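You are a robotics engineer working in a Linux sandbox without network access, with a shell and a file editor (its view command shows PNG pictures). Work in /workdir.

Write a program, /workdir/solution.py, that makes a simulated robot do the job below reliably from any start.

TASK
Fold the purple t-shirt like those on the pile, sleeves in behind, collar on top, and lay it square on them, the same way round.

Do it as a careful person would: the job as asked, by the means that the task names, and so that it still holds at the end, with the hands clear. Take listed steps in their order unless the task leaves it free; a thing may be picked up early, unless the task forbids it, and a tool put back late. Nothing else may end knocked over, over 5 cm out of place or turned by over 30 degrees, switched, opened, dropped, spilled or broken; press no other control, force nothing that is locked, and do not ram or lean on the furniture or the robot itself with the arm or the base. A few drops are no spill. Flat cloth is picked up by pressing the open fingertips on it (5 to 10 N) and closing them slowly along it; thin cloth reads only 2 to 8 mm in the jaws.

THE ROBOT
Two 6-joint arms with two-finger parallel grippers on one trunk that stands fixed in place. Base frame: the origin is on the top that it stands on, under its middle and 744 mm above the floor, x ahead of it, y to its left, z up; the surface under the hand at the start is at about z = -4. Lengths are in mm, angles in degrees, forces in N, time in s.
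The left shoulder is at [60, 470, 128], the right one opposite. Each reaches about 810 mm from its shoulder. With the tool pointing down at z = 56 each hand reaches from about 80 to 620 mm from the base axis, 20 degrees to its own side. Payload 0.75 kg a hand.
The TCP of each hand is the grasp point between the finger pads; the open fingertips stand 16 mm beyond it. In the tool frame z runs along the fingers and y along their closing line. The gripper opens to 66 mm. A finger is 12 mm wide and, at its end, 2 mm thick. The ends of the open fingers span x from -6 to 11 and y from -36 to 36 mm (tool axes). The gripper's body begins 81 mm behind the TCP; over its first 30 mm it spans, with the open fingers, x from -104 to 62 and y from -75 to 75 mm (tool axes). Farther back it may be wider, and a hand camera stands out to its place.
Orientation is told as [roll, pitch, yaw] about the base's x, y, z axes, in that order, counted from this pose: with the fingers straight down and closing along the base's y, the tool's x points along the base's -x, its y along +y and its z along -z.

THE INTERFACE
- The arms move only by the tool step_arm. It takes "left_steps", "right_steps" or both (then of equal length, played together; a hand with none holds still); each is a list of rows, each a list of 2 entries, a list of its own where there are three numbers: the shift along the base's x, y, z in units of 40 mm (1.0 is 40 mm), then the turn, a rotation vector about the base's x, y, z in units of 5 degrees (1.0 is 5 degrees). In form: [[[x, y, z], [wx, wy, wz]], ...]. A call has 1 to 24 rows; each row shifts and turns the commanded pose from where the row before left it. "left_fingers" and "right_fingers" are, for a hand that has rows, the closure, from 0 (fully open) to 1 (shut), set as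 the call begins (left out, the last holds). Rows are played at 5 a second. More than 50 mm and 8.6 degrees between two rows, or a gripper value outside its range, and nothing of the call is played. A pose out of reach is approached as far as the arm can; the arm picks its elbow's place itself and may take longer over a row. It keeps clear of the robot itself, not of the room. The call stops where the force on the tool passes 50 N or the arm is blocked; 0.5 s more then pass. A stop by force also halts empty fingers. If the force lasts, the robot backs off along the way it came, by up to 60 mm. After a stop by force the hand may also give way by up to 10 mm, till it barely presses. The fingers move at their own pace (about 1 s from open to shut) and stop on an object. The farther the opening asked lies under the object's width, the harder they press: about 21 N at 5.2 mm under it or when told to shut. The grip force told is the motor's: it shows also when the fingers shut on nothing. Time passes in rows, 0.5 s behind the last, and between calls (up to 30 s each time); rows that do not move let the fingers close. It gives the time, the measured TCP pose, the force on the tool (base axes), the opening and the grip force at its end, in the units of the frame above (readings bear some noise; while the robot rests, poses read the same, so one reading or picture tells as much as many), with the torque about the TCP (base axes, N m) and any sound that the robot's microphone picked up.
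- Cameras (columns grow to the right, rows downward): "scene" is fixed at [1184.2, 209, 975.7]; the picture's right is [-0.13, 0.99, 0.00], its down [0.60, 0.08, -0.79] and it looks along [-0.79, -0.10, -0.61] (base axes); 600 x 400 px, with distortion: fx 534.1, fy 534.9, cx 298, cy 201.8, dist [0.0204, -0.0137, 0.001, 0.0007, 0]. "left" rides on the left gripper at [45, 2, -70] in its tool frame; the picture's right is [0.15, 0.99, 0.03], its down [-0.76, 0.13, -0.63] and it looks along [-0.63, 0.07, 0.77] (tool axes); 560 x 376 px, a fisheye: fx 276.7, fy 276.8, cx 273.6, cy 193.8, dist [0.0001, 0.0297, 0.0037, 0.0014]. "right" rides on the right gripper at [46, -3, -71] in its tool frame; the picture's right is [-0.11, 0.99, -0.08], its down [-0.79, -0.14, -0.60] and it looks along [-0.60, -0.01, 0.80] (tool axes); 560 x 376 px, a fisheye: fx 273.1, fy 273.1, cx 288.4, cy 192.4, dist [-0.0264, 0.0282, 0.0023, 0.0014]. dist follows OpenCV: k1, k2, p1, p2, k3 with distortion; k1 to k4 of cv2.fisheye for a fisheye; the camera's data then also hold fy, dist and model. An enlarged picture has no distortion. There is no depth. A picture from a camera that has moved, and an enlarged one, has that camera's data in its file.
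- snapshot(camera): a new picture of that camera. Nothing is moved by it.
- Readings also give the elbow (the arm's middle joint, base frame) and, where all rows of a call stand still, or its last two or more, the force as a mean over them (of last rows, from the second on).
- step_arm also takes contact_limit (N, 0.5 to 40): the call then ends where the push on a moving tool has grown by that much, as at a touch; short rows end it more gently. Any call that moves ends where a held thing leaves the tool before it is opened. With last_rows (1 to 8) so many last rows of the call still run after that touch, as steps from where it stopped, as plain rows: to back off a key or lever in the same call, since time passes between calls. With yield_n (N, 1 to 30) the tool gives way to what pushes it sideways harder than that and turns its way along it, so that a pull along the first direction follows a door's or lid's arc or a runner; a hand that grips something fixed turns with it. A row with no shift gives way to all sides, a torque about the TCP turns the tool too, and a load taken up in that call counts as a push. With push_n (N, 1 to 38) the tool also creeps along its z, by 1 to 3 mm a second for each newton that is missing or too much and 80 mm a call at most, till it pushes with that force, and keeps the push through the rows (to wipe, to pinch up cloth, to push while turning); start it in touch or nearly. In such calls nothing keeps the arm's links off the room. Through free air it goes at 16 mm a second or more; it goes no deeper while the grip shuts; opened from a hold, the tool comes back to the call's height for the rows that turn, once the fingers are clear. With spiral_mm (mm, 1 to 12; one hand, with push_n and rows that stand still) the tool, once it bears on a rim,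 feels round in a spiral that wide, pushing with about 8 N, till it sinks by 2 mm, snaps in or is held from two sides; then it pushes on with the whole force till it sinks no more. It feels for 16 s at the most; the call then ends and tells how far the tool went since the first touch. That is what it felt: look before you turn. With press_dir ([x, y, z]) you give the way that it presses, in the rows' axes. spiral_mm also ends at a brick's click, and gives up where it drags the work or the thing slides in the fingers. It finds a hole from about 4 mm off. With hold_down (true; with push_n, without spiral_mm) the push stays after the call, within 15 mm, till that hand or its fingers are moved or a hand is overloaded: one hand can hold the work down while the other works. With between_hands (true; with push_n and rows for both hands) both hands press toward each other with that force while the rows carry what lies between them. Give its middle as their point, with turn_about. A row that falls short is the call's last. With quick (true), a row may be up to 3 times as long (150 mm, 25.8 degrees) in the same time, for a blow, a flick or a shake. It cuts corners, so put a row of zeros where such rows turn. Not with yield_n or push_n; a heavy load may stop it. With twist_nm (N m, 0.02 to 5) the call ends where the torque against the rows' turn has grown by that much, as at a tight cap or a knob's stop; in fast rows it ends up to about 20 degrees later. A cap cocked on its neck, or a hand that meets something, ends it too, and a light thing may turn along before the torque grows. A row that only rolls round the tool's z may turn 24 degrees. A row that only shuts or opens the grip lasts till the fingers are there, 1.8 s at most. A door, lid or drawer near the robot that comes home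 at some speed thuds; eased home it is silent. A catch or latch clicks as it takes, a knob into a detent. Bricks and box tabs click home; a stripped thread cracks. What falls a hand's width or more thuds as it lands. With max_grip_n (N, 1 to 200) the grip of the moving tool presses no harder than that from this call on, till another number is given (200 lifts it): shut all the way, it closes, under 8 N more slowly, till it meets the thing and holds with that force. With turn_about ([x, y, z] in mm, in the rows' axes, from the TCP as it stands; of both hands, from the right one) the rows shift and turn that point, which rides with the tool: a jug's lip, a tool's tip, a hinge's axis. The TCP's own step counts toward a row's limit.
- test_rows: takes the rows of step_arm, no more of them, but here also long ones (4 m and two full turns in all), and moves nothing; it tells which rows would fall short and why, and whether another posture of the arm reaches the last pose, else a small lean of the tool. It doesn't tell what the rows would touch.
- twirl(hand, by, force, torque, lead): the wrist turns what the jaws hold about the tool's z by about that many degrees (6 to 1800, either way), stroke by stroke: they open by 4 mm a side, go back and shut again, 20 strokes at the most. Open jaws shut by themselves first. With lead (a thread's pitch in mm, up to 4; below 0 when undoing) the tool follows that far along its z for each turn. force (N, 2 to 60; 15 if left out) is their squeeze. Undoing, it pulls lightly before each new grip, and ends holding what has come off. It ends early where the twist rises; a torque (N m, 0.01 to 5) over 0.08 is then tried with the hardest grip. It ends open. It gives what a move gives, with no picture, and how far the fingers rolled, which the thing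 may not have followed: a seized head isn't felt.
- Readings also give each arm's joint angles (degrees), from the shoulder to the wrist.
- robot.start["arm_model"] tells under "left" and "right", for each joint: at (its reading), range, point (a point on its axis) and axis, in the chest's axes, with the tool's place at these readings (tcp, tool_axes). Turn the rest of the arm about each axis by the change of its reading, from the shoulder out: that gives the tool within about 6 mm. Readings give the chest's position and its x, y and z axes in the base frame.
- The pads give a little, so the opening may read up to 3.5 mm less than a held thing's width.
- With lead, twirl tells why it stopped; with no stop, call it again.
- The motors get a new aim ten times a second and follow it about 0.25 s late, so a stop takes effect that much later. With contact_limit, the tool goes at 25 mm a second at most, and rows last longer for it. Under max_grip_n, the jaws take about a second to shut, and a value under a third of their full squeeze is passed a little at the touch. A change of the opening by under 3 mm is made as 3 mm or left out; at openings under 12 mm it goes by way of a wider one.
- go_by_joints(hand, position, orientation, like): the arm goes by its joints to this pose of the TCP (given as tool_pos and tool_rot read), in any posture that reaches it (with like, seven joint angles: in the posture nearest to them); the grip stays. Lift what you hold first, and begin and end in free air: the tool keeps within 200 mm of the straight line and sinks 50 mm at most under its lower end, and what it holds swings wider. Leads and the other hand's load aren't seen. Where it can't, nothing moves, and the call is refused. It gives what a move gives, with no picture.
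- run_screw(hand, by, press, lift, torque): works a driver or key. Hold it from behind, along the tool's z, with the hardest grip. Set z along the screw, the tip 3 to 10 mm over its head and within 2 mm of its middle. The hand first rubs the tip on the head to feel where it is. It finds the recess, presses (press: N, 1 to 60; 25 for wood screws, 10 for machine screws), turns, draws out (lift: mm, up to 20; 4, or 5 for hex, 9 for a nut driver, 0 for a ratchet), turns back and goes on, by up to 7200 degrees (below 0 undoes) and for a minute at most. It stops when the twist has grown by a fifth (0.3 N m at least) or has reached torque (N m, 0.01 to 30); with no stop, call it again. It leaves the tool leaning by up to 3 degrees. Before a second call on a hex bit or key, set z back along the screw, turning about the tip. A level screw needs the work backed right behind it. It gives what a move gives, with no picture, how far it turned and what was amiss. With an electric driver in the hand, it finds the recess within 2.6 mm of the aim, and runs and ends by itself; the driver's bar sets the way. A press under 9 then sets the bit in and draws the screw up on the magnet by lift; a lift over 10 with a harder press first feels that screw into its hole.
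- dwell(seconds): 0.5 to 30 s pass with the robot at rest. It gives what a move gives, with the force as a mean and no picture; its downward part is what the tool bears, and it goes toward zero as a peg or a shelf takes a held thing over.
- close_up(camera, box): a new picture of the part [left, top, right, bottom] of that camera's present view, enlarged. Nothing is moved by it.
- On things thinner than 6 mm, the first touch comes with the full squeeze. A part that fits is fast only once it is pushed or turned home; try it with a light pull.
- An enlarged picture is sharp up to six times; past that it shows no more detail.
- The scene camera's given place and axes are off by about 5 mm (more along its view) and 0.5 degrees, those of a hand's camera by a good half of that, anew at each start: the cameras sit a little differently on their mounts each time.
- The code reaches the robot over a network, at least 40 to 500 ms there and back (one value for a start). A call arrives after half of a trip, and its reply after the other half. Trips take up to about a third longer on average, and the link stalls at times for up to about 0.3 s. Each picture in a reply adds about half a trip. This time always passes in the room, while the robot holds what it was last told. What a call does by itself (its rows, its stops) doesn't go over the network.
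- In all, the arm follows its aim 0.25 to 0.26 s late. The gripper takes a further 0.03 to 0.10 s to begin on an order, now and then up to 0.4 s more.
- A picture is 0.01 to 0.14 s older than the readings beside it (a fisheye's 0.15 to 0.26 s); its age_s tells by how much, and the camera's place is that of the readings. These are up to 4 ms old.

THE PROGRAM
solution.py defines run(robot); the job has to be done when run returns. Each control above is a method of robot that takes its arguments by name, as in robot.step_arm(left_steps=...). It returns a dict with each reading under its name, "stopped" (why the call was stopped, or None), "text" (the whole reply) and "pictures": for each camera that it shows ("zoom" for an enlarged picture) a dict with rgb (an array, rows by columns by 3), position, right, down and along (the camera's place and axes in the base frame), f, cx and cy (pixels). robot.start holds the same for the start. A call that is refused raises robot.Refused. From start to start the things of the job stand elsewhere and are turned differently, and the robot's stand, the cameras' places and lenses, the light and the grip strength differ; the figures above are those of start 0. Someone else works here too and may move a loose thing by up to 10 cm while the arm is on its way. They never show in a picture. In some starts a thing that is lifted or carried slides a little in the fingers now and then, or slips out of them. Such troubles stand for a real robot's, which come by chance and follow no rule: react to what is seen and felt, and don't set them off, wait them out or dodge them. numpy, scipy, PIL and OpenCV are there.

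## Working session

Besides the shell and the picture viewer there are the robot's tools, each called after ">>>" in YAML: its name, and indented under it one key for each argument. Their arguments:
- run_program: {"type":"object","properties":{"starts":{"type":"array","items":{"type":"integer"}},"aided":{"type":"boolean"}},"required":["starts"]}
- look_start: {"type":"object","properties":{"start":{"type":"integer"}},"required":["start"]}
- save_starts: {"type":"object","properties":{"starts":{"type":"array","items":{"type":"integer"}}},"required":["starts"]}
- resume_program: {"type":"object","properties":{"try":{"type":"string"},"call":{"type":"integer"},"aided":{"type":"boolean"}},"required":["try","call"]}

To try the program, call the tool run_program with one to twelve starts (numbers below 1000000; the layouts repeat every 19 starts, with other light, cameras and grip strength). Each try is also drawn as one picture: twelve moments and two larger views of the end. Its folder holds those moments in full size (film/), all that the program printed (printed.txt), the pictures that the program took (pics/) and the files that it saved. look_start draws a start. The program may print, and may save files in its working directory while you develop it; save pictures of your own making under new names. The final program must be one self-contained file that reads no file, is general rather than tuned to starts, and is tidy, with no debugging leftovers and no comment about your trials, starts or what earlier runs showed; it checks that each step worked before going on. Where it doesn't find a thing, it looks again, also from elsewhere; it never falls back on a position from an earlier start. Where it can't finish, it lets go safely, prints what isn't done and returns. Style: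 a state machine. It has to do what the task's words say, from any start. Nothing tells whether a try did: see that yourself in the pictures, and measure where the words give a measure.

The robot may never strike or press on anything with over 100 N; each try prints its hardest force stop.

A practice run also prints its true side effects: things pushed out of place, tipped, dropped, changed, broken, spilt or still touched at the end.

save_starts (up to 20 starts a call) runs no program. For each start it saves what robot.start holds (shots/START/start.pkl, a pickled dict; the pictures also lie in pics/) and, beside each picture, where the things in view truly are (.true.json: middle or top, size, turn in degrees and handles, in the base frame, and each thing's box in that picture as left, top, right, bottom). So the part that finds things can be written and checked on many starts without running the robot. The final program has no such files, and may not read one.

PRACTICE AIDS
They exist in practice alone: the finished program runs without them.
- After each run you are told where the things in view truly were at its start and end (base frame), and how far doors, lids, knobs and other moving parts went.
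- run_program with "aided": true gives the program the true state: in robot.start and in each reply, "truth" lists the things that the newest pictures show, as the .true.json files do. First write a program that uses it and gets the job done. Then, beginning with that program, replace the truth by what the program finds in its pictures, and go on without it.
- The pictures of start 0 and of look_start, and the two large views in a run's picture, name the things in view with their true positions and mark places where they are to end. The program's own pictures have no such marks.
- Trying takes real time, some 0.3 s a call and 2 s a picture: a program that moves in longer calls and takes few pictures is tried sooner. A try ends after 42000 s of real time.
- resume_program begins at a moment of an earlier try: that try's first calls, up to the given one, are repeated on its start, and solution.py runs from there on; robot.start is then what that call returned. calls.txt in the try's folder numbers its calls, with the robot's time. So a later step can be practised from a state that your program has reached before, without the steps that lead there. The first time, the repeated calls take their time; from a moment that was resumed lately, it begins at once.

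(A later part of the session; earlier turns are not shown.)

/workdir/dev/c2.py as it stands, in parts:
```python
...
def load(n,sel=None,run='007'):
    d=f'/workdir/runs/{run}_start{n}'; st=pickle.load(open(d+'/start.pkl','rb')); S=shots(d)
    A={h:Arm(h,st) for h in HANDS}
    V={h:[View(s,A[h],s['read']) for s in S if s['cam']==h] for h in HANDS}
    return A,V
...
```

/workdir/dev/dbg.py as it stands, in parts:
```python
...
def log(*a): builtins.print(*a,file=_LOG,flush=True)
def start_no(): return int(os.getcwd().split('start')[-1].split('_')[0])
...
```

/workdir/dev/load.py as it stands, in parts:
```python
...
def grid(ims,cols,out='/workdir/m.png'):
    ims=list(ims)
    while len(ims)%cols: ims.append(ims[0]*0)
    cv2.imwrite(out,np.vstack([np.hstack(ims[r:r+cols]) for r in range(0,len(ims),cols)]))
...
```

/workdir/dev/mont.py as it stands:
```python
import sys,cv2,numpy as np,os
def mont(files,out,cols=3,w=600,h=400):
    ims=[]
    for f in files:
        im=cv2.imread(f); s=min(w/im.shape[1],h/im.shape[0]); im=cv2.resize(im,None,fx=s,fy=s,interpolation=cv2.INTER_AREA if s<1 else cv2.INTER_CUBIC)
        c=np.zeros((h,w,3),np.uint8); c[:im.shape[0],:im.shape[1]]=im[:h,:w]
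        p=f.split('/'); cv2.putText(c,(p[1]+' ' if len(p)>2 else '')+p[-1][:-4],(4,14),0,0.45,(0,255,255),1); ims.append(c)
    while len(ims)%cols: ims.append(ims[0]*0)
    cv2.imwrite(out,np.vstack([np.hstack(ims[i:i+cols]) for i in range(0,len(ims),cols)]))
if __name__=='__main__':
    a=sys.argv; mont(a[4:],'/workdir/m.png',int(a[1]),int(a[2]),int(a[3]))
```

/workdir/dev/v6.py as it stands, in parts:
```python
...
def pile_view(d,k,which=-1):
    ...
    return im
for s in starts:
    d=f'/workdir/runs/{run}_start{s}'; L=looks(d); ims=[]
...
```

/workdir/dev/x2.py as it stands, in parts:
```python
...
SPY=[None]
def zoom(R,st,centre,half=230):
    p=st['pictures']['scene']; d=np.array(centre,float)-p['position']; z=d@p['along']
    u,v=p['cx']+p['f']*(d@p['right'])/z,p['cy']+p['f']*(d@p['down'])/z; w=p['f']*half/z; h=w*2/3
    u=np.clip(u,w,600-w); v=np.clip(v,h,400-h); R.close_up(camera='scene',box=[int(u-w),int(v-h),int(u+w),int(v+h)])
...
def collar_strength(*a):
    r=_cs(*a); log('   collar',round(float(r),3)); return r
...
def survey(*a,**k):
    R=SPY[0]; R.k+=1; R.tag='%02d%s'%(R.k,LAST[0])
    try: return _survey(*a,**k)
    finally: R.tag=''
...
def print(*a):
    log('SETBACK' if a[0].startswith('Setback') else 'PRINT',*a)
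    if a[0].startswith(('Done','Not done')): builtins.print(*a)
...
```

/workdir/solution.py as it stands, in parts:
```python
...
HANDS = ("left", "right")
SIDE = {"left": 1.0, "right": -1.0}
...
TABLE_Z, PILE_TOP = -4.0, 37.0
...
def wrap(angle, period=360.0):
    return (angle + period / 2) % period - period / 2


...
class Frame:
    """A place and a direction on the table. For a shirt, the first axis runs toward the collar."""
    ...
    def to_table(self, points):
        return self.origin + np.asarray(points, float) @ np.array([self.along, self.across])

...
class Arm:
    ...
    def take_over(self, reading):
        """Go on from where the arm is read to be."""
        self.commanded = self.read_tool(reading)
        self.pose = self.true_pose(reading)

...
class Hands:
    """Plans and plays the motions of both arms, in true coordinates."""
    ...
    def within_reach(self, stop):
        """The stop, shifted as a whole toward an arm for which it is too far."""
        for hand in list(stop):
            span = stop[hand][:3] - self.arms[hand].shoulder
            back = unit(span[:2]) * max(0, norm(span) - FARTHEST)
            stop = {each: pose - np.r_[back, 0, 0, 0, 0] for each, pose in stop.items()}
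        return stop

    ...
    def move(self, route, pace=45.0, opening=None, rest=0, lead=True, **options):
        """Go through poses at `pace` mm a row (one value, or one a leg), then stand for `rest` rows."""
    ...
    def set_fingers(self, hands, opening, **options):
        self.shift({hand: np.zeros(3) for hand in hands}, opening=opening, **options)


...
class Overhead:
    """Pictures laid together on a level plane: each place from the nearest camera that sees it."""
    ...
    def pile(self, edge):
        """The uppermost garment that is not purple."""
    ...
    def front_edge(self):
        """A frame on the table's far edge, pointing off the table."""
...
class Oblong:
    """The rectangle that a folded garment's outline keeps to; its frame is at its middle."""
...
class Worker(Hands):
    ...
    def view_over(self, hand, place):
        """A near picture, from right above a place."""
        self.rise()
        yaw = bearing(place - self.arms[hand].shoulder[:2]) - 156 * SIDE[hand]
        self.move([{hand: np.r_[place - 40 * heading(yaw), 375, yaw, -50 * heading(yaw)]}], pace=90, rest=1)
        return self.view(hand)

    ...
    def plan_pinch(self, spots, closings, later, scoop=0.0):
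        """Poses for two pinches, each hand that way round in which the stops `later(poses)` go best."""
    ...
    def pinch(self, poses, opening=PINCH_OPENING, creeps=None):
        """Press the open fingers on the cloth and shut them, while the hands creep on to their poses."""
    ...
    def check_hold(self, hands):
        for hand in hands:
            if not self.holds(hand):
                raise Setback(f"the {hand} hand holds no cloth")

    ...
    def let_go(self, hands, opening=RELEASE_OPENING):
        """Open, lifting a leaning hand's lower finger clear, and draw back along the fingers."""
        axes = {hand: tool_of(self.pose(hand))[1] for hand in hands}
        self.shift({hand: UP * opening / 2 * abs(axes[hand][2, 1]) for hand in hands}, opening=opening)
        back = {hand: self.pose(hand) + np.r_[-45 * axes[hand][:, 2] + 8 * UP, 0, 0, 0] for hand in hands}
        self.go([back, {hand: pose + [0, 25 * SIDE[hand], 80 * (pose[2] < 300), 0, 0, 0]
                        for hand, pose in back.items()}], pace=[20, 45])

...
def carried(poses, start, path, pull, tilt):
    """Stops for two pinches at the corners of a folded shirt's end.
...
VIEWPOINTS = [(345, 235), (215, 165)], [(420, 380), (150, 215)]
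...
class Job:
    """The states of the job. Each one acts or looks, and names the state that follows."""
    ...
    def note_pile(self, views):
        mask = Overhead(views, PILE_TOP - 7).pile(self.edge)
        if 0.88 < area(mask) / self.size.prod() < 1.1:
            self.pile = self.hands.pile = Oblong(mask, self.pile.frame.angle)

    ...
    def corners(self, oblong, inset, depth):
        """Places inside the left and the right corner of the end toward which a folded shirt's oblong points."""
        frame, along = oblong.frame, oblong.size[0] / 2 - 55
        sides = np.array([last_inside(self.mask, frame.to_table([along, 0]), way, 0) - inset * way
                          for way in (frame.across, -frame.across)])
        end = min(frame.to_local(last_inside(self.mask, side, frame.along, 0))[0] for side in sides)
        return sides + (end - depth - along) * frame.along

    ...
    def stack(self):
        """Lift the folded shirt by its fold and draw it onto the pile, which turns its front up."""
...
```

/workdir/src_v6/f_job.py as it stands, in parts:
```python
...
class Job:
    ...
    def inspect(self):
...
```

```bash
cd /workdir && cat dev/load.py | cut -c1-220; cat src/a_geometry.py src/d_map.py src/d_shirt.py; sed -n '148,152p' runs/020_start204/calls.txt | cut -c1-150
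```

```text
import sys,pickle,glob,os
sys.path.insert(0,'/workdir/dev')
exec(''.join(open(f).read() for f in sorted(glob.glob('/workdir/src/*.py'))))
np.set_printoptions(suppress=True,precision=1,linewidth=200)
def shots(d):
    S=[]
    with open(d+'/shots.pkl','rb') as f:
        while True:
            try: s=pickle.load(f)
            except EOFError: break
            s['rgb']=cv2.imread(d+'/pics/'+s['file'])[...,::-1].copy(); S.append(s)
    return S
def grid(ims,cols,out='/workdir/m.png'):
    ims=list(ims)
    while len(ims)%cols: ims.append(ims[0]*0)
    cv2.imwrite(out,np.vstack([np.hstack(ims[r:r+cols]) for r in range(0,len(ims),cols)]))
def looks(d):
    """{tag: (views, truth)} of a run."""
    st=pickle.load(open(d+'/start.pkl','rb')); E=pickle.load(open(d+'/errors.pkl','rb'))
    A={h:Arm(h,st) for h in HANDS}
    for h in HANDS: A[h].errors=E[h]
    out={}
    with open(d+'/shots.pkl','rb') as f:
        while True:
            try: s=pickle.load(f)
            except EOFError: break
            if s['tag'] and s['cam']!='scene' and not s['zoom']:
                s['rgb']=cv2.imread(d+'/pics/'+s['file'])[...,::-1].copy()
                e=out.setdefault(s['tag'],[[],None]); e[0].insert(0,HandView(s,A[s['cam']],s['read']))
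                for t in s['truth'] or []:
                    if 'purple' in t['name']: e[1]=t
    return out
class Canvas:
    def __init__(s,O,k=1.0,x=(0,580),y=(-400,400),gain=235):
        s.k=k;s.x=x;s.y=y
        X,Y=np.meshgrid(np.arange(x[1],x[0],-1/k),np.arange(y[1],y[0],-1/k),indexing='ij')
        s.im=(np.nan_to_num(sample(O.colours,cells(np.stack([X,Y],-1))))[...,::-1]*gain).clip(0,255).astype(np.uint8).copy()
    def px(s,p): p=np.asarray(p,float); return np.round(np.stack([(s.y[1]-p[...,1]),(s.x[1]-p[...,0])],-1)*s.k*4).astype(np.int32)
    def line(s,P,c=(0,255,0),closed=True): cv2.polylines(s.im,[s.px(P)],closed,c,1,cv2.LINE_AA,2)
    def dot(s,p,c=(0,0,255),r=3): cv2.circle(s.im,tuple(s.px(np.asarray(p)[:2]).tolist()),int(r*4),c,-1,cv2.LINE_AA,2)
    def text(s,t,row=0): cv2.putText(s.im,t,(3,13+14*row),0,.45,(0,0,230),1)
    def truth(s,t):
        if t:
            for i,p in enumerate(t['own_corners']+[t['neck']]): s.dot(p,[(0,0,255),(0,160,255),(255,0,0),(255,200,0),(0,200,0)][i],2.5)
import collections
import itertools

import cv2
import numpy as np
from scipy import ndimage
from scipy.optimize import minimize
from scipy.spatial import cKDTree
from scipy.spatial.transform import Rotation

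HANDS = ("left", "right")
SIDE = {"left": 1.0, "right": -1.0}
UP = np.array([0.0, 0.0, 1.0])
TABLE_Z, PILE_TOP = -4.0, 37.0


class Setback(Exception):
    """A step did not work out; the state machine lets go and looks again."""


class GiveUp(Exception):
    """The job cannot be finished."""


# ---------------------------------------------------------------- geometry

def norm(v):
    return np.linalg.norm(v, axis=-1)


def unit(v):
    v = np.asarray(v, float)
    return v / np.maximum(norm(v), 1e-9)[..., None]


def heading(angle):
    a = np.radians(angle)
    return np.stack([np.cos(a), np.sin(a)], -1)


def bearing(v):
    v = np.asarray(v, float)
    return np.degrees(np.arctan2(v[..., 1], v[..., 0]))


def wrap(angle, period=360.0):
    return (angle + period / 2) % period - period / 2


def left_of(v):
    v = np.asarray(v, float)
    return np.stack([-v[..., 1], v[..., 0]], -1)


def at_height(xy, z):
    xy = np.asarray(xy, float)[..., :2]
    return np.concatenate([xy, np.broadcast_to(z, xy.shape[:-1])[..., None]], -1)


def rotation(vector):
    return Rotation.from_rotvec(vector, degrees=True).as_matrix()


def turn_between(first, second):
    return Rotation.from_matrix(second @ np.swapaxes(first, -1, -2)).as_rotvec(degrees=True)


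class Frame:
    """A place and a direction on the table. For a shirt, the first axis runs toward the collar."""

    def __init__(self, origin, angle):
        self.origin = np.array(origin[:2], float)
        self.angle = float(angle)
        self.along = heading(angle)
        self.across = left_of(self.along)

    def to_table(self, points):
        return self.origin + np.asarray(points, float) @ np.array([self.along, self.across])

    def to_local(self, points):
        return (np.asarray(points, float) - self.origin) @ np.array([self.along, self.across]).T


# ---------------------------------------------------- the table from above

CELL = 2.0
GRID = np.stack(np.mgrid[-160:680:CELL, -600:600:CELL], -1)


def cells(points):
    return ((np.asarray(points, float) - GRID[0, 0]) / CELL)[..., ::-1]


def value_at(image, points):
    return ndimage.map_coordinates(image, np.moveaxis(cells(points)[..., ::-1], -1, 0),
                                   order=1, mode="nearest")


def disc(radius):
    return cv2.getStructuringElement(cv2.MORPH_ELLIPSE, (2 * int(radius / CELL) + 1,) * 2)


def morph(mask, operation, radius):
    return cv2.morphologyEx(mask.astype(np.uint8), operation, disc(radius)) > 0


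def largest(mask):
    labels, count = ndimage.label(mask)
    return labels == 1 + np.bincount(labels.ravel())[1:].argmax() if count else mask


def area(mask):
    return mask.sum() * CELL ** 2


def depth_inside(mask):
    """Distance from the mask's rim: positive inside, negative outside."""
    inside, outside = (cv2.distanceTransform(m.astype(np.uint8), cv2.DIST_L2, 5) for m in (mask, ~mask))
    return np.where(mask, inside - 0.5, 0.5 - outside) * CELL


def outline(mask):
    """The mask's rim as evenly spaced points, anticlockwise."""
    contours, _ = cv2.findContours(mask.astype(np.uint8), cv2.RETR_EXTERNAL, cv2.CHAIN_APPROX_NONE)
    rim = max(contours, key=len)[:, 0, ::-1] * CELL + GRID[0, 0]
    return resample(ndimage.gaussian_filter1d(rim, 1.5, axis=0, mode="wrap"), 4.0)


def resample(polygon, spacing):
    closed = np.vstack([polygon, polygon[:1]])
    way = np.r_[0, np.cumsum(norm(np.diff(closed, axis=0)))]
    return np.stack([np.interp(np.arange(0, way[-1], spacing), way, c) for c in closed.T], -1)


def is_purple(colours):
    red, green, blue = np.moveaxis(colours, -1, 0)
    return ((red + blue) / 2 - green > 0.02 + 0.13 * green) & (np.minimum(red, blue) > 1.06 * green)


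def is_coloured(colours):
    return colours.max(-1) > 1.3 * colours.min(-1) + 0.04


def purple_patches(colours):
    purple = morph(morph(is_purple(colours), cv2.MORPH_OPEN, 4), cv2.MORPH_CLOSE, 4)
    return ndimage.binary_fill_holes(purple)


def slide_of(view, mask, part, expected):
    """By how much a part of the shirt's mask has to be shifted to lie where this view shows it."""
    colours = np.nan_to_num(sample(view.colours, view.project(at_height(GRID, TABLE_Z + 6))))
    evidence = np.where(is_purple(colours), 1.0, -1.0 * (colours.min(-1) > 0.55))
    depth = depth_inside(mask)
    band = part & (abs(depth) < 20)
    offsets = np.stack(np.mgrid[-56:57:CELL, -56:57:CELL], -1).reshape(-1, 2)
    agreement = value_at(evidence, GRID[band][::7] + expected + offsets[:, None]) * np.sign(depth[band][::7])
    return expected + offsets[(agreement.mean(1) - (norm(offsets) / 180) ** 2).argmax()]


class Overhead:
    """Pictures laid together on a level plane: each place from the nearest camera that sees it."""

    def __init__(self, views, height):
        points = at_height(GRID, height)
        self.colours = np.zeros(points.shape, np.float32)
        self.seen = np.zeros(points.shape[:2], bool)
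        self.bare = np.zeros(points.shape[:2], bool)
        nearest = np.full(points.shape[:2], np.inf)
        for view in views:
            colours = np.nan_to_num(sample(view.colours, view.project(points)))
            plain = ~is_coloured(colours) & ~is_purple(colours)
            dark = morph(plain & (colours.max(-1) < 0.5), cv2.MORPH_OPEN, 8)
            free = ~morph(dark, cv2.MORPH_DILATE, 10)
            distance = np.where(free, norm(GRID - view.camera()[0][:2]), 1e6)
            better = distance < nearest - 20
            self.colours[better], nearest[better] = colours[better], distance[better]
            self.seen |= free
            self.bare |= free & ~morph(purple_patches(colours), cv2.MORPH_DILATE, 10)

    def shirt(self):
        return ndimage.binary_fill_holes(largest(purple_patches(self.colours) & ~self.bare))

    def print_area(self, shirt):
        return area(morph(shirt & ~is_purple(self.colours) & (self.colours.max(-1) > 0.6), cv2.MORPH_OPEN, 4))

    def emblem(self, shirt):
        """The yellow middle of the print on the shirt's front, or None if it does not show."""
        red, green, blue = np.moveaxis(self.colours, -1, 0)
        yellow = (green > 1.2 * blue + 0.03) & (green > 0.72 * red) & (red > 0.45)
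        yellow = largest(yellow & morph(shirt, cv2.MORPH_CLOSE, 40))
        return GRID[yellow].mean(0) if area(yellow) > 60 else None

    def pile(self, edge):
        """The uppermost garment that is not purple."""
        on_table = (edge.to_local(GRID)[..., 0] < 5) & (GRID[..., 0] > -90) & self.seen
        garments = largest(morph(is_coloured(self.colours) & ~is_purple(self.colours) & on_table,
                                 cv2.MORPH_OPEN, 8))
        if not garments.any():
            return garments
        tints = self.colours - self.colours.mean(-1, keepdims=True)
        tint = np.median(tints[garments], 0)
        alike = (tints @ tint > 0.45 * tint @ tint) & (unit(tints) @ unit(tint) > 0.8)
        return ndimage.binary_fill_holes(largest(morph(alike & on_table, cv2.MORPH_OPEN, 6)))

    def front_edge(self):
        """A frame on the table's far edge, pointing off the table."""
        grey = np.where(self.seen, self.colours.min(-1), np.nan).astype(np.float32)
        ahead = np.arange(320.0, 640.0, CELL)
        local = np.stack(np.meshgrid(ahead, np.arange(-400.0, 400.0, 10.0), indexing="ij"), -1)
        best, edge = 0.06, Frame([ahead[-1], 0], 0)
        for angle in np.arange(-15, 15.1, 0.5):
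            profile = sample(grey, cells(Frame([0, 0], angle).to_table(local)))
            drop = np.nan_to_num(profile[:-4] - profile[4:]).clip(0, 0.3).mean(1)
            if drop.max() > best:
                best, edge = drop.max(), Frame(heading(angle) * ahead[drop.argmax() + 2], angle)
        return edge


# --------------------------------------------------------------- the shirt
# Places on the shirt are [from the hem toward the collar, to the left of its middle line].

HALF_PATTERN = np.array([[0, 150], [243, 152], [245, 195], [328, 239], [392, 135], [427, 50]], float)
PATTERN = resample(np.vstack([HALF_PATTERN * [1, -1], [415, 0], HALF_PATTERN[::-1]]), 4.0)
LANDMARKS = np.array([[305.0, 0.0], HALF_PATTERN[1], HALF_PATTERN[1] * [1, -1]])  # print, armpits
FLAT_AREA = cv2.contourArea(PATTERN.astype(np.float32))


def outward_normals(rim):
    return -left_of(unit(np.roll(rim, -2, 0) - np.roll(rim, 2, 0)))


def turning(rim):
    """By how many degrees a rim turns left about each of its points."""
    return wrap(bearing(np.roll(rim, -5, 0) - rim) - bearing(rim - np.roll(rim, 5, 0)))


class Shirt:
    """The T-shirt's pattern, laid and bent so that it explains as much of an outline as it can."""

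    KNOTS = np.stack(np.mgrid[0:421:140, -210:211:140], -1).reshape(-1, 2)

    def __init__(self, mask, emblem, edge, angles=range(0, 360, 15), pattern=PATTERN):
        self.mask, self.emblem, self.pattern = mask, emblem, pattern
        rim = outline(mask)
        on_table = edge.to_local(rim)[:, 0] < 5
        self.rim, self.normals = rim[on_table], outward_normals(rim)[on_table]
        self.notches = rim[on_table & (turning(rim) < -40)]
        fits = [self.bend_pattern(frame) for frame in self.likely_frames(angles)]
        self.score, self.frame, self.bends = max(fits, key=lambda fit: fit[0])

    def likely_frames(self, angles):
        """For each direction, where the unbent pattern fits best."""
        step = 4.0
        plane = np.stack(np.mgrid[-300:740:step, -520:520:step], -1)
        distance, nearest = cKDTree(self.pattern).query(plane)
        normals = outward_normals(self.pattern)[nearest]
        outside = np.where(((plane - self.pattern[nearest]) * normals).sum(-1) > 0, distance, 0)
        closeness, overhang = np.exp(-(distance / 16) ** 2), np.clip(outside - 12, 0, 60) / 25
        middles = np.stack(np.mgrid[100:331:10, -110:111:10], -1).reshape(-1, 1, 2)
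        middle = GRID[self.mask].mean(0)
        for angle in angles:
            frame = Frame(middle, angle)
            index = ((frame.to_local(self.rim[::3]) + middles - plane[0, 0]) / step).round().astype(int)
            i, j = np.moveaxis(index.clip(0, len(plane) - 1), -1, 0)
            alike = (normals[i, j] * frame.to_local(middle + self.normals[::3])).sum(-1).clip(0) ** 6
            score = 12 * (closeness[i, j] * alike - overhang[i, j]).sum(1)
            score += self.landmark_score(frame.to_table(LANDMARKS - middles))
            yield Frame(frame.to_table(-middles[score.argmax(), 0]), angle)

    def landmark_score(self, landmarks):
        score = 0.0
        if len(self.notches):
            misses = cKDTree(self.notches).query(landmarks[..., 1:, :])[0]
            score += 140 * np.exp(-(misses / 22) ** 2).sum(-1)
        if self.emblem is not None:
            score -= 3 * norm(landmarks[..., 0, :] - self.emblem).clip(0, 150)
        return score

    def basis(self, places):
        places = np.asarray(places, float)
        bumps = 9 * np.exp(-(norm(places[..., None, :] - self.KNOTS) / 140) ** 2)
        return np.concatenate([bumps, 0.05 * (places - [220, 0]), 25 + 0 * places[..., :1]], -1)

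    def bend_pattern(self, frame):
        basis = self.basis(self.pattern)
        bends = np.zeros((basis.shape[1], 2))
        for reach in (24, 20, 16, 14, 12, 10, 8, 8):
            laid = frame.to_table(self.pattern) + basis @ bends
            tree = cKDTree(np.hstack([laid, 2 * reach * outward_normals(laid)]))
            distance, nearest = tree.query(np.hstack([self.rim, 2 * reach * self.normals]))
            weights = np.exp(-0.5 * (distance / reach) ** 2)
            slopes = (basis[nearest][..., None] * self.normals[:, None]).reshape(len(nearest), -1)
            misses = ((self.rim - frame.to_table(self.pattern[nearest])) * self.normals).sum(1)
            bends = np.linalg.solve((slopes.T * weights) @ slopes + 60 * np.eye(slopes.shape[1]),
                                    slopes.T @ (weights * misses)).reshape(-1, 2)
        polygon = laid.astype(np.float32)
        outside = np.array([-cv2.pointPolygonTest(polygon, tuple(point), True) for point in self.rim])
        score = 4 * (weights.sum() - np.clip(outside - 8, 0, 60).sum() / 25) - 4 * (bends ** 2).sum()
        score += self.landmark_score(frame.to_table(LANDMARKS) + self.basis(LANDMARKS) @ bends)
        return score, frame, bends

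    def place(self, places):
        """Where places of the pattern lie on the table."""
        return self.frame.to_table(places) + self.basis(places) @ self.bends

    def shows(self, place, radius):
        """The share of the pattern's rim about this place that lies on the outline."""
        laid = self.place(self.pattern[norm(self.pattern - place) < radius])
        return (cKDTree(self.rim).query(laid)[0] < 9).mean()


class Oblong:
    """The rectangle that a folded garment's outline keeps to; its frame is at its middle."""

    def __init__(self, mask, toward=None):
        self.rim = outline(mask)
        normals = outward_normals(self.rim)
        angle = np.degrees(np.angle(np.exp(4j * np.radians(bearing(normals))).sum())) / 4
        if toward is None:
            toward = bearing(np.linalg.eigh(np.cov(GRID[mask].T))[1][:, 1])
        frame = Frame(GRID[mask].mean(0), toward + wrap(angle - toward, 90))
        local, facing = frame.to_local(self.rim), frame.to_local(frame.origin + normals)
        low, high = (np.array([np.median(local[way * facing[:, axis] > 0.7, axis]) for axis in (0, 1)])
                     for way in (-1, 1))
        self.frame = Frame(frame.to_table((low + high) / 2), frame.angle)
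        self.size = high - low

    def extents(self, frame):
        """How far the outline reaches from a frame's origin: backward and right, then forward and left."""
        local = frame.to_local(self.rim)
        return np.array([-local.min(0), local.max(0)])

    def bulges(self):
        return self.extents(self.frame) - self.size / 2

    def beyond(self, points):
        """How far points lie outside it."""
        return (abs(self.frame.to_local(points)) - self.size / 2).max(-1)


def collar_strength(overhead, oblong):
    """How clearly a collar's dark arc shows at the end toward which the oblong points."""
    shade = np.log(overhead.colours.sum(-1) + 0.05)
    turns = np.radians(np.arange(-55, 56, 5))
    best = 0.0
    for radius, aside in itertools.product((45, 55, 70), (-10, -5, 0, 5, 10)):
        arc = np.stack([radius * (1 - np.cos(turns)), radius * np.sin(turns) + aside], -1)
        depths = np.stack([oblong.size[0] / 2 - np.arange(32, 96, 2), np.zeros(32)], -1)
        profile = value_at(shade, oblong.frame.to_table(depths[:, None] + arc)).mean(1)
        best = max(best, (np.minimum(profile[:-10], profile[10:]) - profile[5:-5]).max())
    return best


def neck_of(mask, frame, reach=45):
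    """How far to the left of the frame's axis the neck's notch shows in the outline, and how unlike one it is."""
    across, ahead = np.arange(-reach - 72, reach + 73, 3.0), np.arange(0.0, 300.0)
    inside = value_at(depth_inside(mask), frame.to_table(np.stack(np.meshgrid(ahead, across), -1))) > 0
    profiles = np.lib.stride_tricks.sliding_window_view((inside * ahead).max(1), 49)
    offsets = np.linspace(-72, 72, 49)
    misses = (profiles - np.interp(abs(offsets), [0, 25, 48, 72], [0, 3, 13, 3])).T
    trend = np.vander(offsets, 2)
    misses = (misses - trend @ np.linalg.lstsq(trend, misses, rcond=None)[0]).std(0)
    return across[24 + misses.argmin()], misses.min()


148 197.7 s step_arm
149 199.0 s step_arm
150 200.6 s step_arm
151 202.6 s step_arm
152 204.6 s step_arm
```

```bash
cd /workdir && cp -r src src_v7 && for s in 190 191 192 195 196 197 198 200 201 204 206 207; do echo -n "$s: strip "; awk '/STATE check_strip/{print last; exit} /^#/{last=$1}' runs/020_start$s/log.txt | tr '\n' ' '; awk '/STATE check_packet/{print "packet", last; exit} /^#/{last=$1" "$3}' runs/020_start$s/log.txt; done
cat > dev/r1.py <<'EOF'
# resume harness
def _prep(J):
    old='/workdir/runs/%s_start%d'%(VARIANT['old'],start_no())
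    E=pickle.load(open(old+'/errors.pkl','rb'))
    for h in HANDS: J.hands.arms[h].errors=E[h]; J.hands.arms[h].take_over(J.hands.reading)
    views=J.hands.survey(VIEWPOINTS[0])
    J.edge=Overhead(views,TABLE_Z).front_edge()
    O=Overhead(views,PILE_TOP-7); mask=O.pile(J.edge); p=Oblong(mask)
    J.pile=J.hands.pile=max(p,Oblong(mask,p.frame.angle+180),key=lambda o:collar_strength(O,o))
    J.size=J.pile.size+[13,5]
    J.hem_hand,J.collar_hand=HANDS if J.pile.frame.origin[1]>0 else HANDS[::-1]
    J.far=-SIDE[J.collar_hand]
    class S: frame=Frame([0,0],90*SIDE[J.hem_hand])
    J.strip=S
    return VARIANT['state']
Job.prepare=_prep
_run2=run
def run(robot):
    VARIANT.update(variant(start_no()))
    st=pickle.load(open('/workdir/runs/%s_start%d/start.pkl'%(VARIANT['old'],start_no()),'rb'))
    class R:
        start=dict(st,**{k:v for k,v in robot.start.items() if k!='pictures'}); Refused=robot.Refused
        def __getattr__(s,n): return getattr(robot,n)
    _run2(R())
_m2=Hands.move
def _film(self,route,pace=45.0,**k):
    who=inspect.stack(0)[1].function
    if who in VARIANT.get('film',()) and len(route)>2:
        pace=np.broadcast_to(pace,len(route))
        for i,p in enumerate(route):
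            _m2(self,[p],pace=pace[i],**k); log('   at',p)
            c=(p['left'][:3]+p['right'][:3])/2; zoom(SPY[0],SPY[0].start,np.r_[c[:2],max(60,c[2]-90)],260)
    else: _m2(self,route,pace=pace,**k)
Hands.move=_film
EOF
cat > dev/e16.py <<'EOF'
VARIANT={}
WALL=5400
def variant(n):
    return dict(old='020',state='check_packet',film=['stack'],short=36,end=20,cycles=1,most=1)
EOF
cat src/*.py dev/dbg.py dev/x2.py dev/r1.py dev/e16.py > solution.py
```

```text
190: strip #313 packet #336 w4250
191: strip #150 packet #168 w2060
192: strip #124 packet #142 w1858
195: strip #158 packet #178 w2208
196: strip #349 packet #367 w5011
197: strip #148 packet #168 w2378
198: strip #164 packet #183 w2327
200: strip #130 packet #150 w2065
201: strip #153 packet #172 w2227
204: strip #131 packet #150 w1765
206: strip #153 packet #173 w2044
207: strip #128 packet #146 w1720
```

>>> resume_program:
  try: "020_start204"
  call: 150
  aided: true

```text
start 204: the program ran to its end; ended at 257 s after 55 calls; force stops 0; side effects: none; picture: runs/021_start204/film.png
truly, at the start (base frame, mm): purple t-shirt middle [181.0, -87.0, 20.0], its own corners (two of the hem, then the upper outer ends) [[162.0, -83.0, -5.0], [203.0, -136.0, -5.0], [230.0, -168.0, -1.0], [105.0, -23.0, -5.0]], the middle of its top edge [196.0, -201.0, -5.0], 24% lying open; folded t-shirt middle [286.0, 302.0, 25.0], turned 92.0 degrees; folded t-shirt middle [275.0, 297.0, 4.0], turned 90.0 degrees
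truly, at the end (base frame, mm): purple t-shirt middle [316.0, 325.0, 52.0], its own corners (two of the hem, then the upper outer ends) [[219.0, 274.0, 38.0], [253.0, 397.0, 34.0], [284.0, 343.0, 47.0], [273.0, 379.0, 74.0]], the middle of its top edge [194.0, 298.0, 37.0], 26% lying open; folded t-shirt middle [286.0, 302.0, 25.0], turned 92.0 degrees; folded t-shirt middle [275.0, 297.0, 4.0], turned 90.0 degrees
Done: the purple t-shirt lies folded on the pile.
```

>>> resume_program:
  try: "020_start207"
  call: 146
  aided: true

```text
start 207: the program ran to its end; ended at 253 s after 55 calls; force stops 0; side effects: none; picture: runs/022_start207/film.png
truly, at the start (base frame, mm): purple t-shirt middle [195.0, -241.0, 24.0], its own corners (two of the hem, then the upper outer ends) [[176.0, -241.0, 0.0], [228.0, -284.0, 0.0], [261.0, -310.0, 4.0], [107.0, -195.0, -1.0]], the middle of its top edge [235.0, -349.0, 0.0], 24% lying open; folded t-shirt middle [212.0, 264.0, 30.0], turned 107.0 degrees; folded t-shirt middle [203.0, 251.0, 8.0], turned 105.0 degrees
truly, at the end (base frame, mm): purple t-shirt middle [243.0, 297.0, 54.0], its own corners (two of the hem, then the upper outer ends) [[170.0, 211.0, 42.0], [163.0, 327.0, 43.0], [190.0, 310.0, 50.0], [186.0, 313.0, 69.0]], the middle of its top edge [144.0, 226.0, 42.0], 27% lying open; folded t-shirt middle [212.0, 264.0, 30.0], turned 107.0 degrees; folded t-shirt middle [203.0, 251.0, 8.0], turned 105.0 degrees
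Done: the purple t-shirt lies folded on the pile.
```

```bash
cd /workdir; stat -c '%y %n' runs/02[12]_start*/start.pkl runs/02[12]_start*/log.txt; grep -E "CHECK|   at " runs/021_start204/log.txt | sed "s/array//g; s/ \+/ /g; s/\[ /[/g; s/ ,/,/g"; tail -3 runs/021_start204/log.txt | cut -c1-100; python dev/mont.py 6 330 220 $(ls runs/02[12]_start*/pics/*zoom.png)
```

```text
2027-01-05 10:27:04.943288658 +0000 runs/021_start204/start.pkl
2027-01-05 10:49:20.936429848 +0000 runs/022_start207/start.pkl
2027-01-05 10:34:09.183437523 +0000 runs/021_start204/log.txt
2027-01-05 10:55:49.211949015 +0000 runs/022_start207/log.txt
CHECK length=-18 width=-5 sticking=8 ok
 at {'left': ([253.5, -9.1, 80., -11.4, -14.7, 3. ]), 'right': ([128.1, 16.2, 80., -11.4, 13.9, -8. ])}
 at {'left': ([235.7, -97.5, 245.7, -11.4, -23.5, -32.4]), 'right': ([110.2, -72.2, 245.7, -11.4, 5.7, 5.7])}
 at {'left': ([253.3, 27.5, 245.7, 14.9, -14.5, -3.9]), 'right': ([129.6, -5.5, 245.7, 14.9, 13.9, 8. ])}
 at {'left': ([258.1, 149.1, 245.7, 41.3, -11.3, -9.9]), 'right': ([161.9, 64.7, 245.7, 41.3, 17., 17. ])}
 at {'left': ([221.5, 262., 245.7, 67.6, -5.7, -13.9]), 'right': ([172.8, 143.6, 245.7, 67.6, 5.6, 31.5])}
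 at {'left': ([179.9, 362.5, 245.7, 94., 1., -15. ]), 'right': ([188.8, 234.8, 245.7, 94., 0., 56. ])}
 at {'left': ([184.9, 362.9, 215.7, 94., 1., -15. ]), 'right': ([193.8, 235.2, 215.7, 94., 0., 56. ])}
 at {'left': ([230.7, 366.1, 165.6, 94., -13.9, -16. ]), 'right': ([239.6, 238.4, 165.6, 94., 0., 56. ])}
 at {'left': ([294.9, 370.5, 114.2, 94., -28.9, -17. ]), 'right': ([303.8, 242.8, 114.2, 94., 0., 64. ])}
 at {'left': ([343.3, 373.9, 81., 94., -33.9, -17.4]), 'right': ([352.1, 246.2, 81., 94., 0., 74. ])}
 at {'left': ([368.2, 375.6, 62., 94., -33.9, -17.4]), 'right': ([377.1, 247.9, 62., 94., 16.6, 61.8])}
CHECK edge=18 size=12 turned=0 sticking=6 print=29 print's=133 collar=9 BAD
CHECK edge=18 size=12 turned=0 sticking=6 print=29 print's=133 collar=9 BAD
PRINT Done: the purple t-shirt lies folded on the pile.
#55 _m<_film<go_outward<retire w424 t256.5 L [299, 326, 349] F[-4.1, 2.1, -3.7] g66.0/0 R [302, -330
```

View /workdir/m.png

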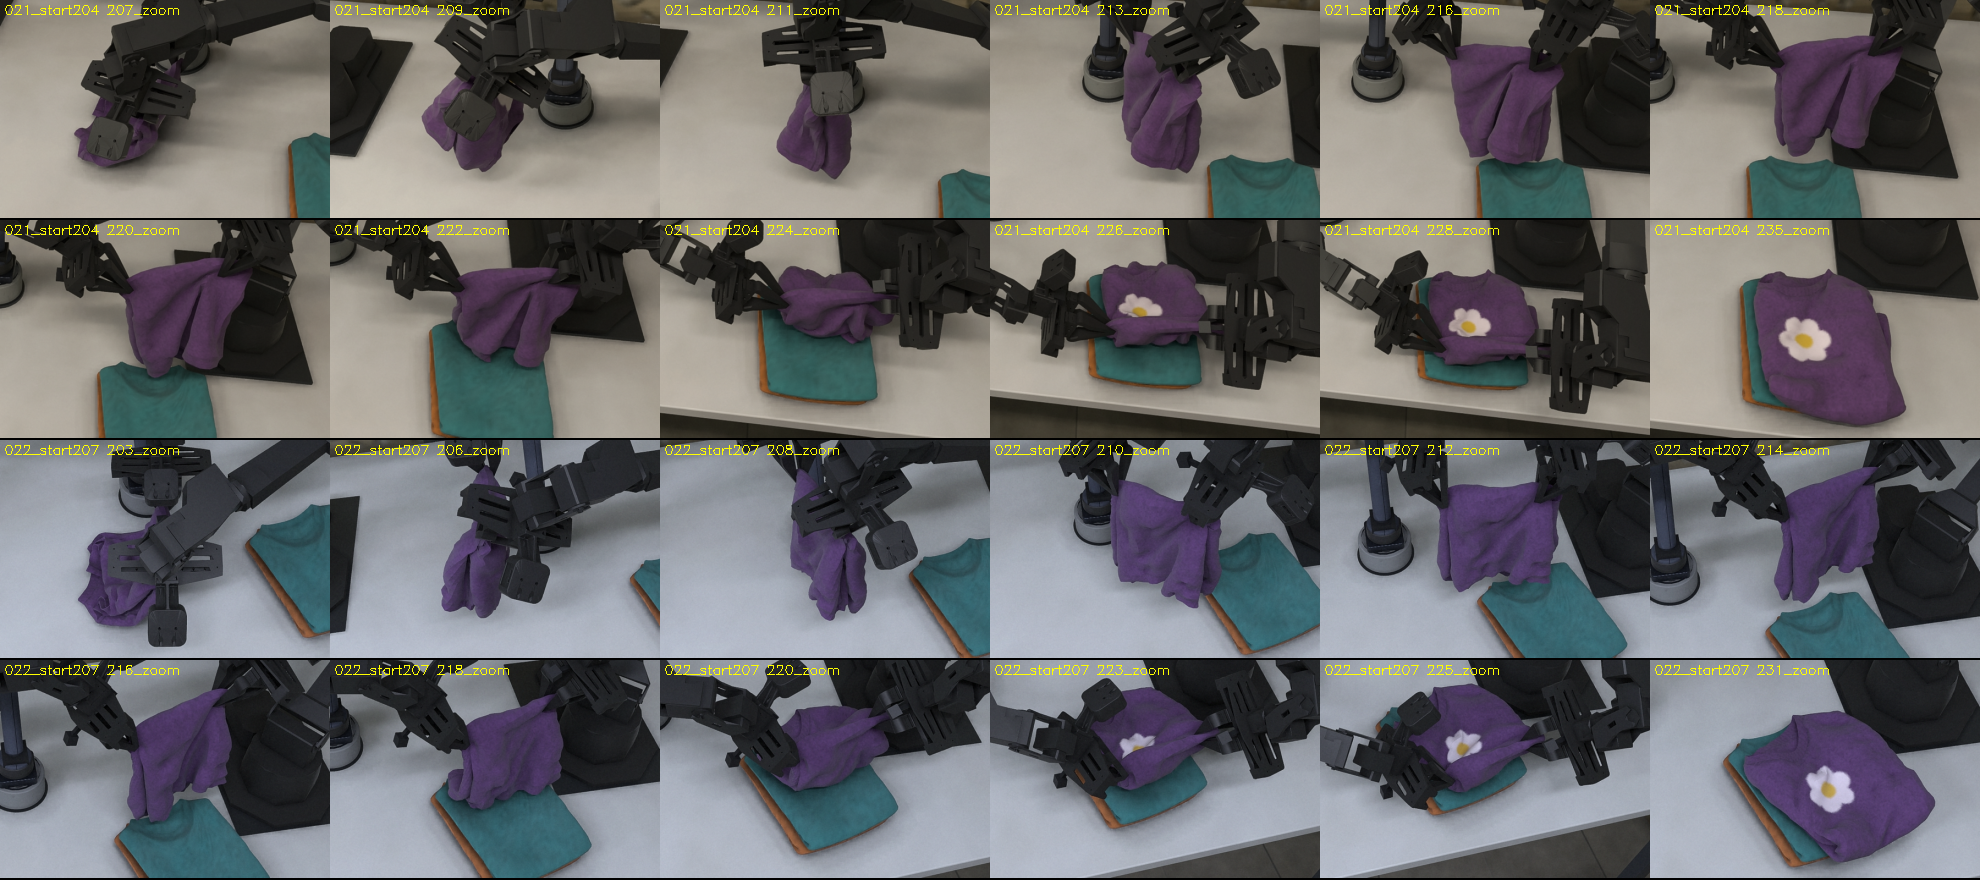

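```bash
cd /workdir && grep -E "CHECK|   at " runs/022_start207/log.txt | sed "s/array//g; s/ \+/ /g; s/\[ /[/g; s/ ,/,/g" | sed -n '5,20p'; python dev/mont.py 3 660 440 runs/022_start207/pics/{212,214,225}_zoom.png runs/021_start204/pics/{216,218,228}_zoom.png
```

```text
 at {'left': ([251., 124.7, 251.5, 51.6, -9.3, -11.8]), 'right': ([169., 21.3, 251.5, 51.6, 9.3, 11.8])}
 at {'left': ([173., 216.5, 251.5, 80.6, -2.4, -14.8]), 'right': ([151.5, 86.3, 251.5, 80.6, 9.2, 22.2])}
 at {'left': ([92.3, 291.9, 251.5, 109.7, -5.6, -31.5]), 'right': ([136.8, 167.6, 251.5, 109.7, 0., 40. ])}
 at {'left': ([97., 293.6, 221.5, 109.7, -5.6, -31.5]), 'right': ([141.5, 169.3, 221.5, 109.7, 0., 40. ])}
 at {'left': ([141.7, 309.5, 169.7, 109.7, -9.1, -19.2]), 'right': ([186.1, 185.2, 169.7, 109.7, 0., 40. ])}
 at {'left': ([204.1, 331.9, 116.6, 109.7, -23.2, -24.2]), 'right': ([248.6, 207.6, 116.6, 109.7, 0., 40. ])}
 at {'left': ([252., 349., 81., 109.7, -27.9, -25.9]), 'right': ([296.4, 224.7, 81., 109.7, 0., 48. ])}
 at {'left': ([275.5, 357.4, 62., 109.7, -27.9, -25.9]), 'right': ([320., 233.1, 62., 109.7, 0., 56. ])}
CHECK edge=27 size=17 turned=6 sticking=13 print=23 print's=132 collar=21 BAD
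```

View /workdir/m.png

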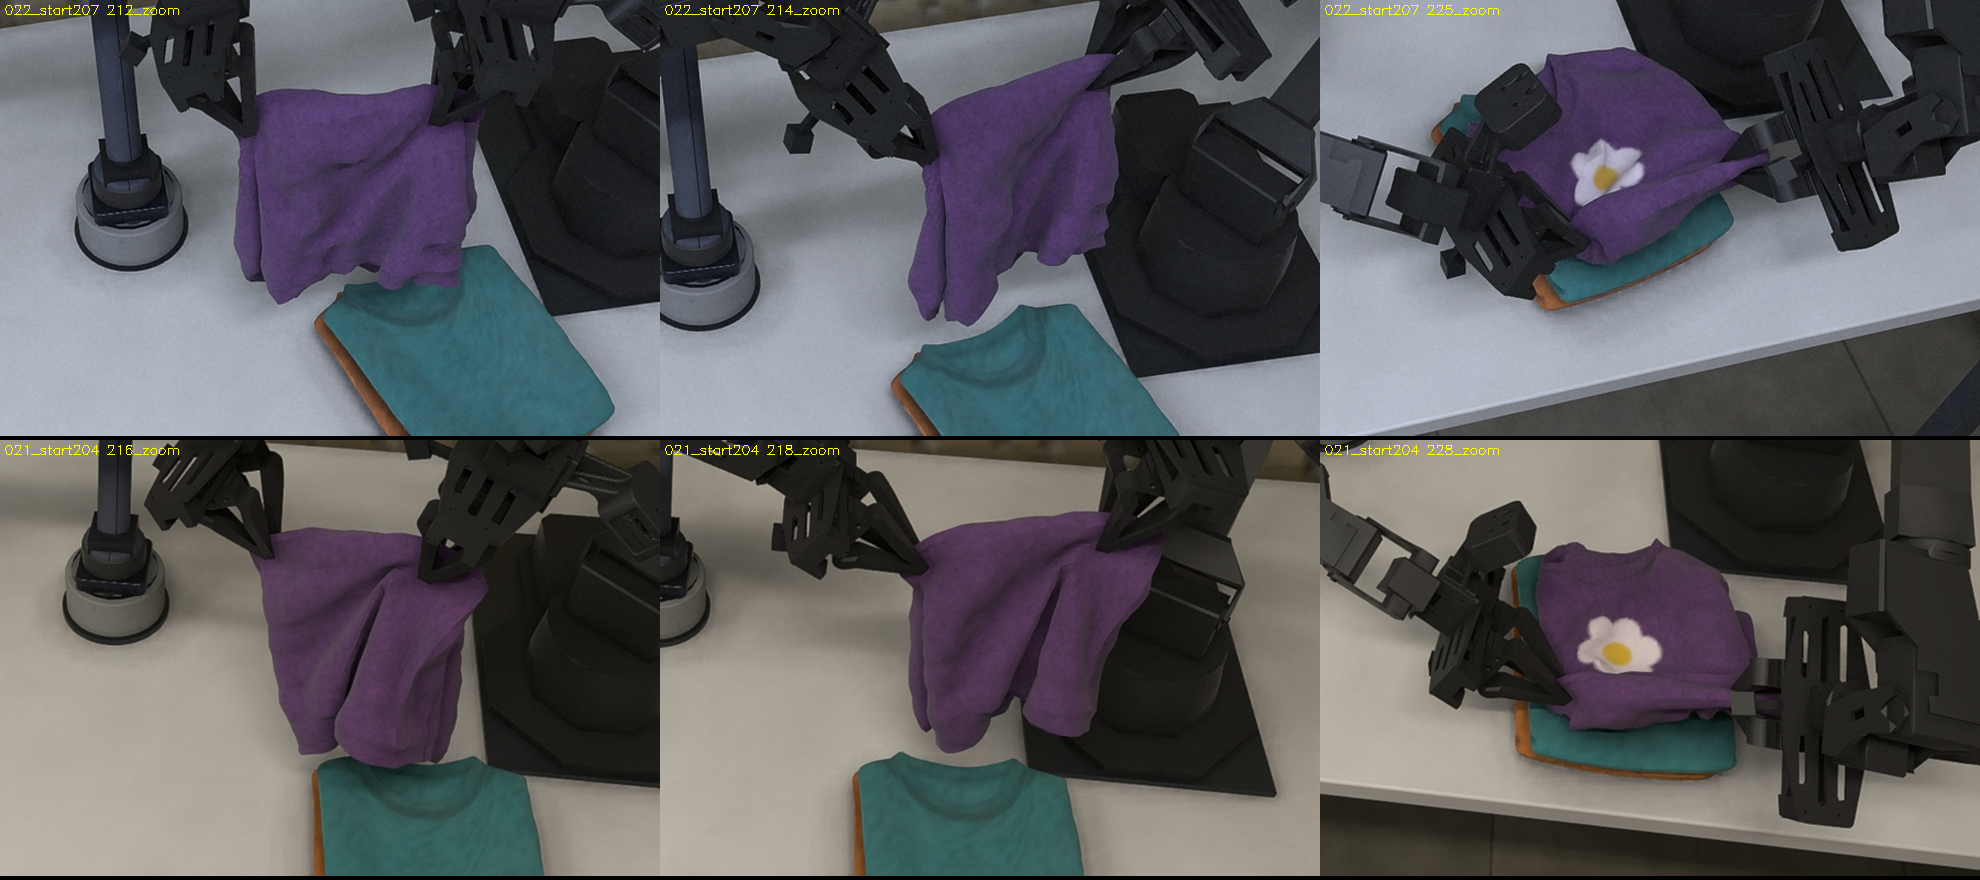

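```bash
cd /workdir && cat > dev/s1.py <<'EOF'
def stack(self):
    V=VARIANT
    hands, packet, half = self.hands, self.packet.frame, self.packet.size[0] / 2
    self.note_pile([hands.view_over(self.hem_hand, self.pile.frame.origin)])
    spots, pile = self.corners(self.packet, V['inset'], V['depth']), self.pile.frame
    spots=spots+[V['dx'],0]
    start, turn = Frame(spots.mean(0), packet.angle), wrap(pile.angle - packet.angle)
    drop, end = 2 * half - V['drop'], V["end"] - half
    high = PILE_TOP + drop + 25
    lifted, above = start.to_table([-0.6 * drop, 0]), pile.to_table([end + drop + 5, 0])
    between = np.maximum((lifted + above) / 2, [210, -np.inf])
    places = lifted, (lifted + between) / 2, between, (between + above) / 2, above
    path = [(Frame(start.to_table([-20, 0]), start.angle), 80, 0)]
    path += [(Frame(place, start.angle + turn * i / 4), high, 0) for i, place in enumerate(places)]
    path += [(Frame(pile.to_table([end + along, 0]), start.angle + turn), PILE_TOP + z, lean) for along, z, lean in
             ((drop, drop - 5, 0), (0.75 * drop, 0.7 * drop, 15), (0.4 * drop, 0.42 * drop, 30), (25, 44, 35), (0, 25, 35))]
    def later(poses):
        return [hands.within_reach(stop) for stop in carried(poses, start, path, V['pull'], V['tilt'])]
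    order = HANDS if pile.along[0] > 0 else HANDS[::-1]
    _, poses = hands.plan_pinch(dict(zip(order, spots)), dict.fromkeys(HANDS, packet.angle + 180), later, 6)
    hands.pinch(poses, V['opening'], dict.fromkeys(HANDS, -V['creep'] * packet.along))
    route, _ = hands.route(later(poses))
    hands.move(route[:4], pace=30)
    hands.check_hold(HANDS)
    if V.get('grip'): hands.set_fingers([self.collar_hand],0.0,max_grip_n=V['grip'])
    self.checkpoint = "check_stack"
    hands.move(route[4:], pace=[30] * 2 + [18] * 5)
    hands.let_go(HANDS, 36)
    return "check_stack"
Job.stack=stack
EOF
cat > dev/e16.py <<'EOF'
VARIANT={}
WALL=5400
def variant(n):
    return dict(old='020',state='check_packet',film=['stack'],short=36,cycles=1,most=1,
      inset=20,depth=13,dx=8,drop=12,end=16,pull=3,tilt=15,opening=38,creep=8)
EOF
python - <<'EOF'
s=open('/workdir/dev/r1.py').read()
s=s.replace("""        for i,p in enumerate(route):
            _m2(self,[p],pace=pace[i],**k); log('   at',p)
""","""        cuts=[0]+[c for c in VARIANT.get('cuts',[2]) if c<len(route) and len(route)>4]+[len(route)]
        for i,j in zip(cuts,cuts[1:]):
            p=route[j-1]; _m2(self,route[i:j],pace=pace[i:j],**k); log('   at',p)
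""")
s=s.replace("    views=J.hands.survey(VIEWPOINTS[0])","    J.tries['spread']=J.tries['shake_out']=99; J.tries['recover']=10\n    views=J.hands.survey(VIEWPOINTS[0])")
open('/workdir/dev/r1.py','w').write(s)
EOF
cat > dev/v8.py <<'EOF'
"""v8.py dirs...: zooms and the close pile view of resumed tries"""
import sys
dirs=sys.argv[1:]; sys.argv=['','none','1']
src=open('/workdir/dev/v6.py').read().split('for s in starts:')[0]; exec(src)
rows=[]
for n in dirs:
    d=glob.glob(f'/workdir/runs/{n}*')[0]; P=pile_view(d,0.9); h=P.shape[0]
    Z=[cv2.resize(cv2.imread(f),(int(h*1.5),h),interpolation=cv2.INTER_AREA)[:,20:-20] for f in sorted(glob.glob(d+'/pics/*zoom.png'))]
    r=np.hstack(Z+[P]); cv2.putText(r,n,(3,13),0,.5,(0,255,255),1); rows.append(r)
    print(n,[l.strip() for l in open(d+'/log.txt') if l.startswith(('CHECK','SETBACK'))][-1])
w=max(r.shape[1] for r in rows); grid([np.pad(r,((0,0),(0,w-r.shape[1]),(0,0))) for r in rows],1)
EOF
cat src/*.py dev/dbg.py dev/x2.py dev/r1.py dev/s1.py dev/e16.py > solution.py
```

```text
(no output)
```

>>> resume_program:
  try: "020_start207"
  call: 146
  aided: true

```text
start 207: the program ran to its end; ended at 247 s after 39 calls; force stops 0; side effects: none; picture: runs/023_start207/film.png
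truly, at the start (base frame, mm): purple t-shirt middle [195.0, -241.0, 24.0], its own corners (two of the hem, then the upper outer ends) [[176.0, -241.0, 0.0], [228.0, -284.0, 0.0], [261.0, -310.0, 4.0], [107.0, -195.0, -1.0]], the middle of its top edge [235.0, -349.0, 0.0], 24% lying open; folded t-shirt middle [212.0, 264.0, 30.0], turned 107.0 degrees; folded t-shirt middle [203.0, 251.0, 8.0], turned 105.0 degrees
truly, at the end (base frame, mm): purple t-shirt middle [228.0, 288.0, 55.0], its own corners (two of the hem, then the upper outer ends) [[168.0, 210.0, 47.0], [147.0, 348.0, 32.0], [160.0, 312.0, 41.0], [171.0, 296.0, 57.0]], the middle of its top edge [124.0, 220.0, 42.0], 29% lying open; folded t-shirt middle [212.0, 264.0, 30.0], turned 107.0 degrees; folded t-shirt middle [203.0, 251.0, 8.0], turned 105.0 degrees
Done: the purple t-shirt lies folded on the pile.
```

>>> resume_program:
  try: "020_start204"
  call: 150
  aided: true

```text
start 204: the program ran to its end; ended at 250 s after 38 calls; force stops 0; side effects: none; picture: runs/024_start204/film.png
truly, at the start (base frame, mm): purple t-shirt middle [181.0, -87.0, 20.0], its own corners (two of the hem, then the upper outer ends) [[162.0, -83.0, -5.0], [203.0, -136.0, -5.0], [230.0, -168.0, -1.0], [105.0, -23.0, -5.0]], the middle of its top edge [196.0, -201.0, -5.0], 24% lying open; folded t-shirt middle [286.0, 302.0, 25.0], turned 92.0 degrees; folded t-shirt middle [275.0, 297.0, 4.0], turned 90.0 degrees
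truly, at the end (base frame, mm): purple t-shirt middle [293.0, 305.0, 53.0], its own corners (two of the hem, then the upper outer ends) [[208.0, 262.0, 40.0], [245.0, 391.0, 38.0], [268.0, 315.0, 49.0], [241.0, 344.0, 51.0]], the middle of its top edge [170.0, 288.0, 36.0], 29% lying open; folded t-shirt middle [286.0, 302.0, 25.0], turned 92.0 degrees; folded t-shirt middle [275.0, 297.0, 4.0], turned 90.0 degrees
Not done: the purple t-shirt is not folded and not on the pile (no tries are left for the step recover).
```

```bash
cd /workdir/dev && python v8.py 023 024; grep -hE "_m<.*pinch<stack |<stack<step<step" ../runs/02[34]*/log.txt | cut -c1-170
```

```text
023 CHECK edge=19 size=23 turned=2 sticking=9 print=24 print's=132 collar=21 BAD
024 SETBACK Setback in check_stack: stopped in row 11 (right hand): the arm was blocked; the commanded pose is now the measured one
#17 _m<_film<pinch<stack w18 t213.3 L [258, 47, 151] F[-2.9, 5.3, -1.3] g37.7/0 R [121, 58, 137] F[0.5, -12.2, -3.5] g37.7/0 
#18 _m<_film<pinch<stack w27 t215.1 L [257, 47, 43] F[1.0, -1.1, 2.6] g37.7/0 R [122, 58, 30] F[0.4, 2.6, 2.1] g37.7/0 
#17 _m<_film<pinch<stack w19 t217.7 L [274, 30, 157] F[-3.7, 5.2, -0.7] g37.8/0 R [138, 60, 129] F[0.6, -10.1, -1.2] g38.4/0 
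#18 _m<_film<pinch<stack w29 t219.4 L [272, 31, 49] F[0.8, -2.0, 2.8] g37.8/0 R [137, 54, 18] F[-1.5, 1.8, 12.0] g37.5/0 
```

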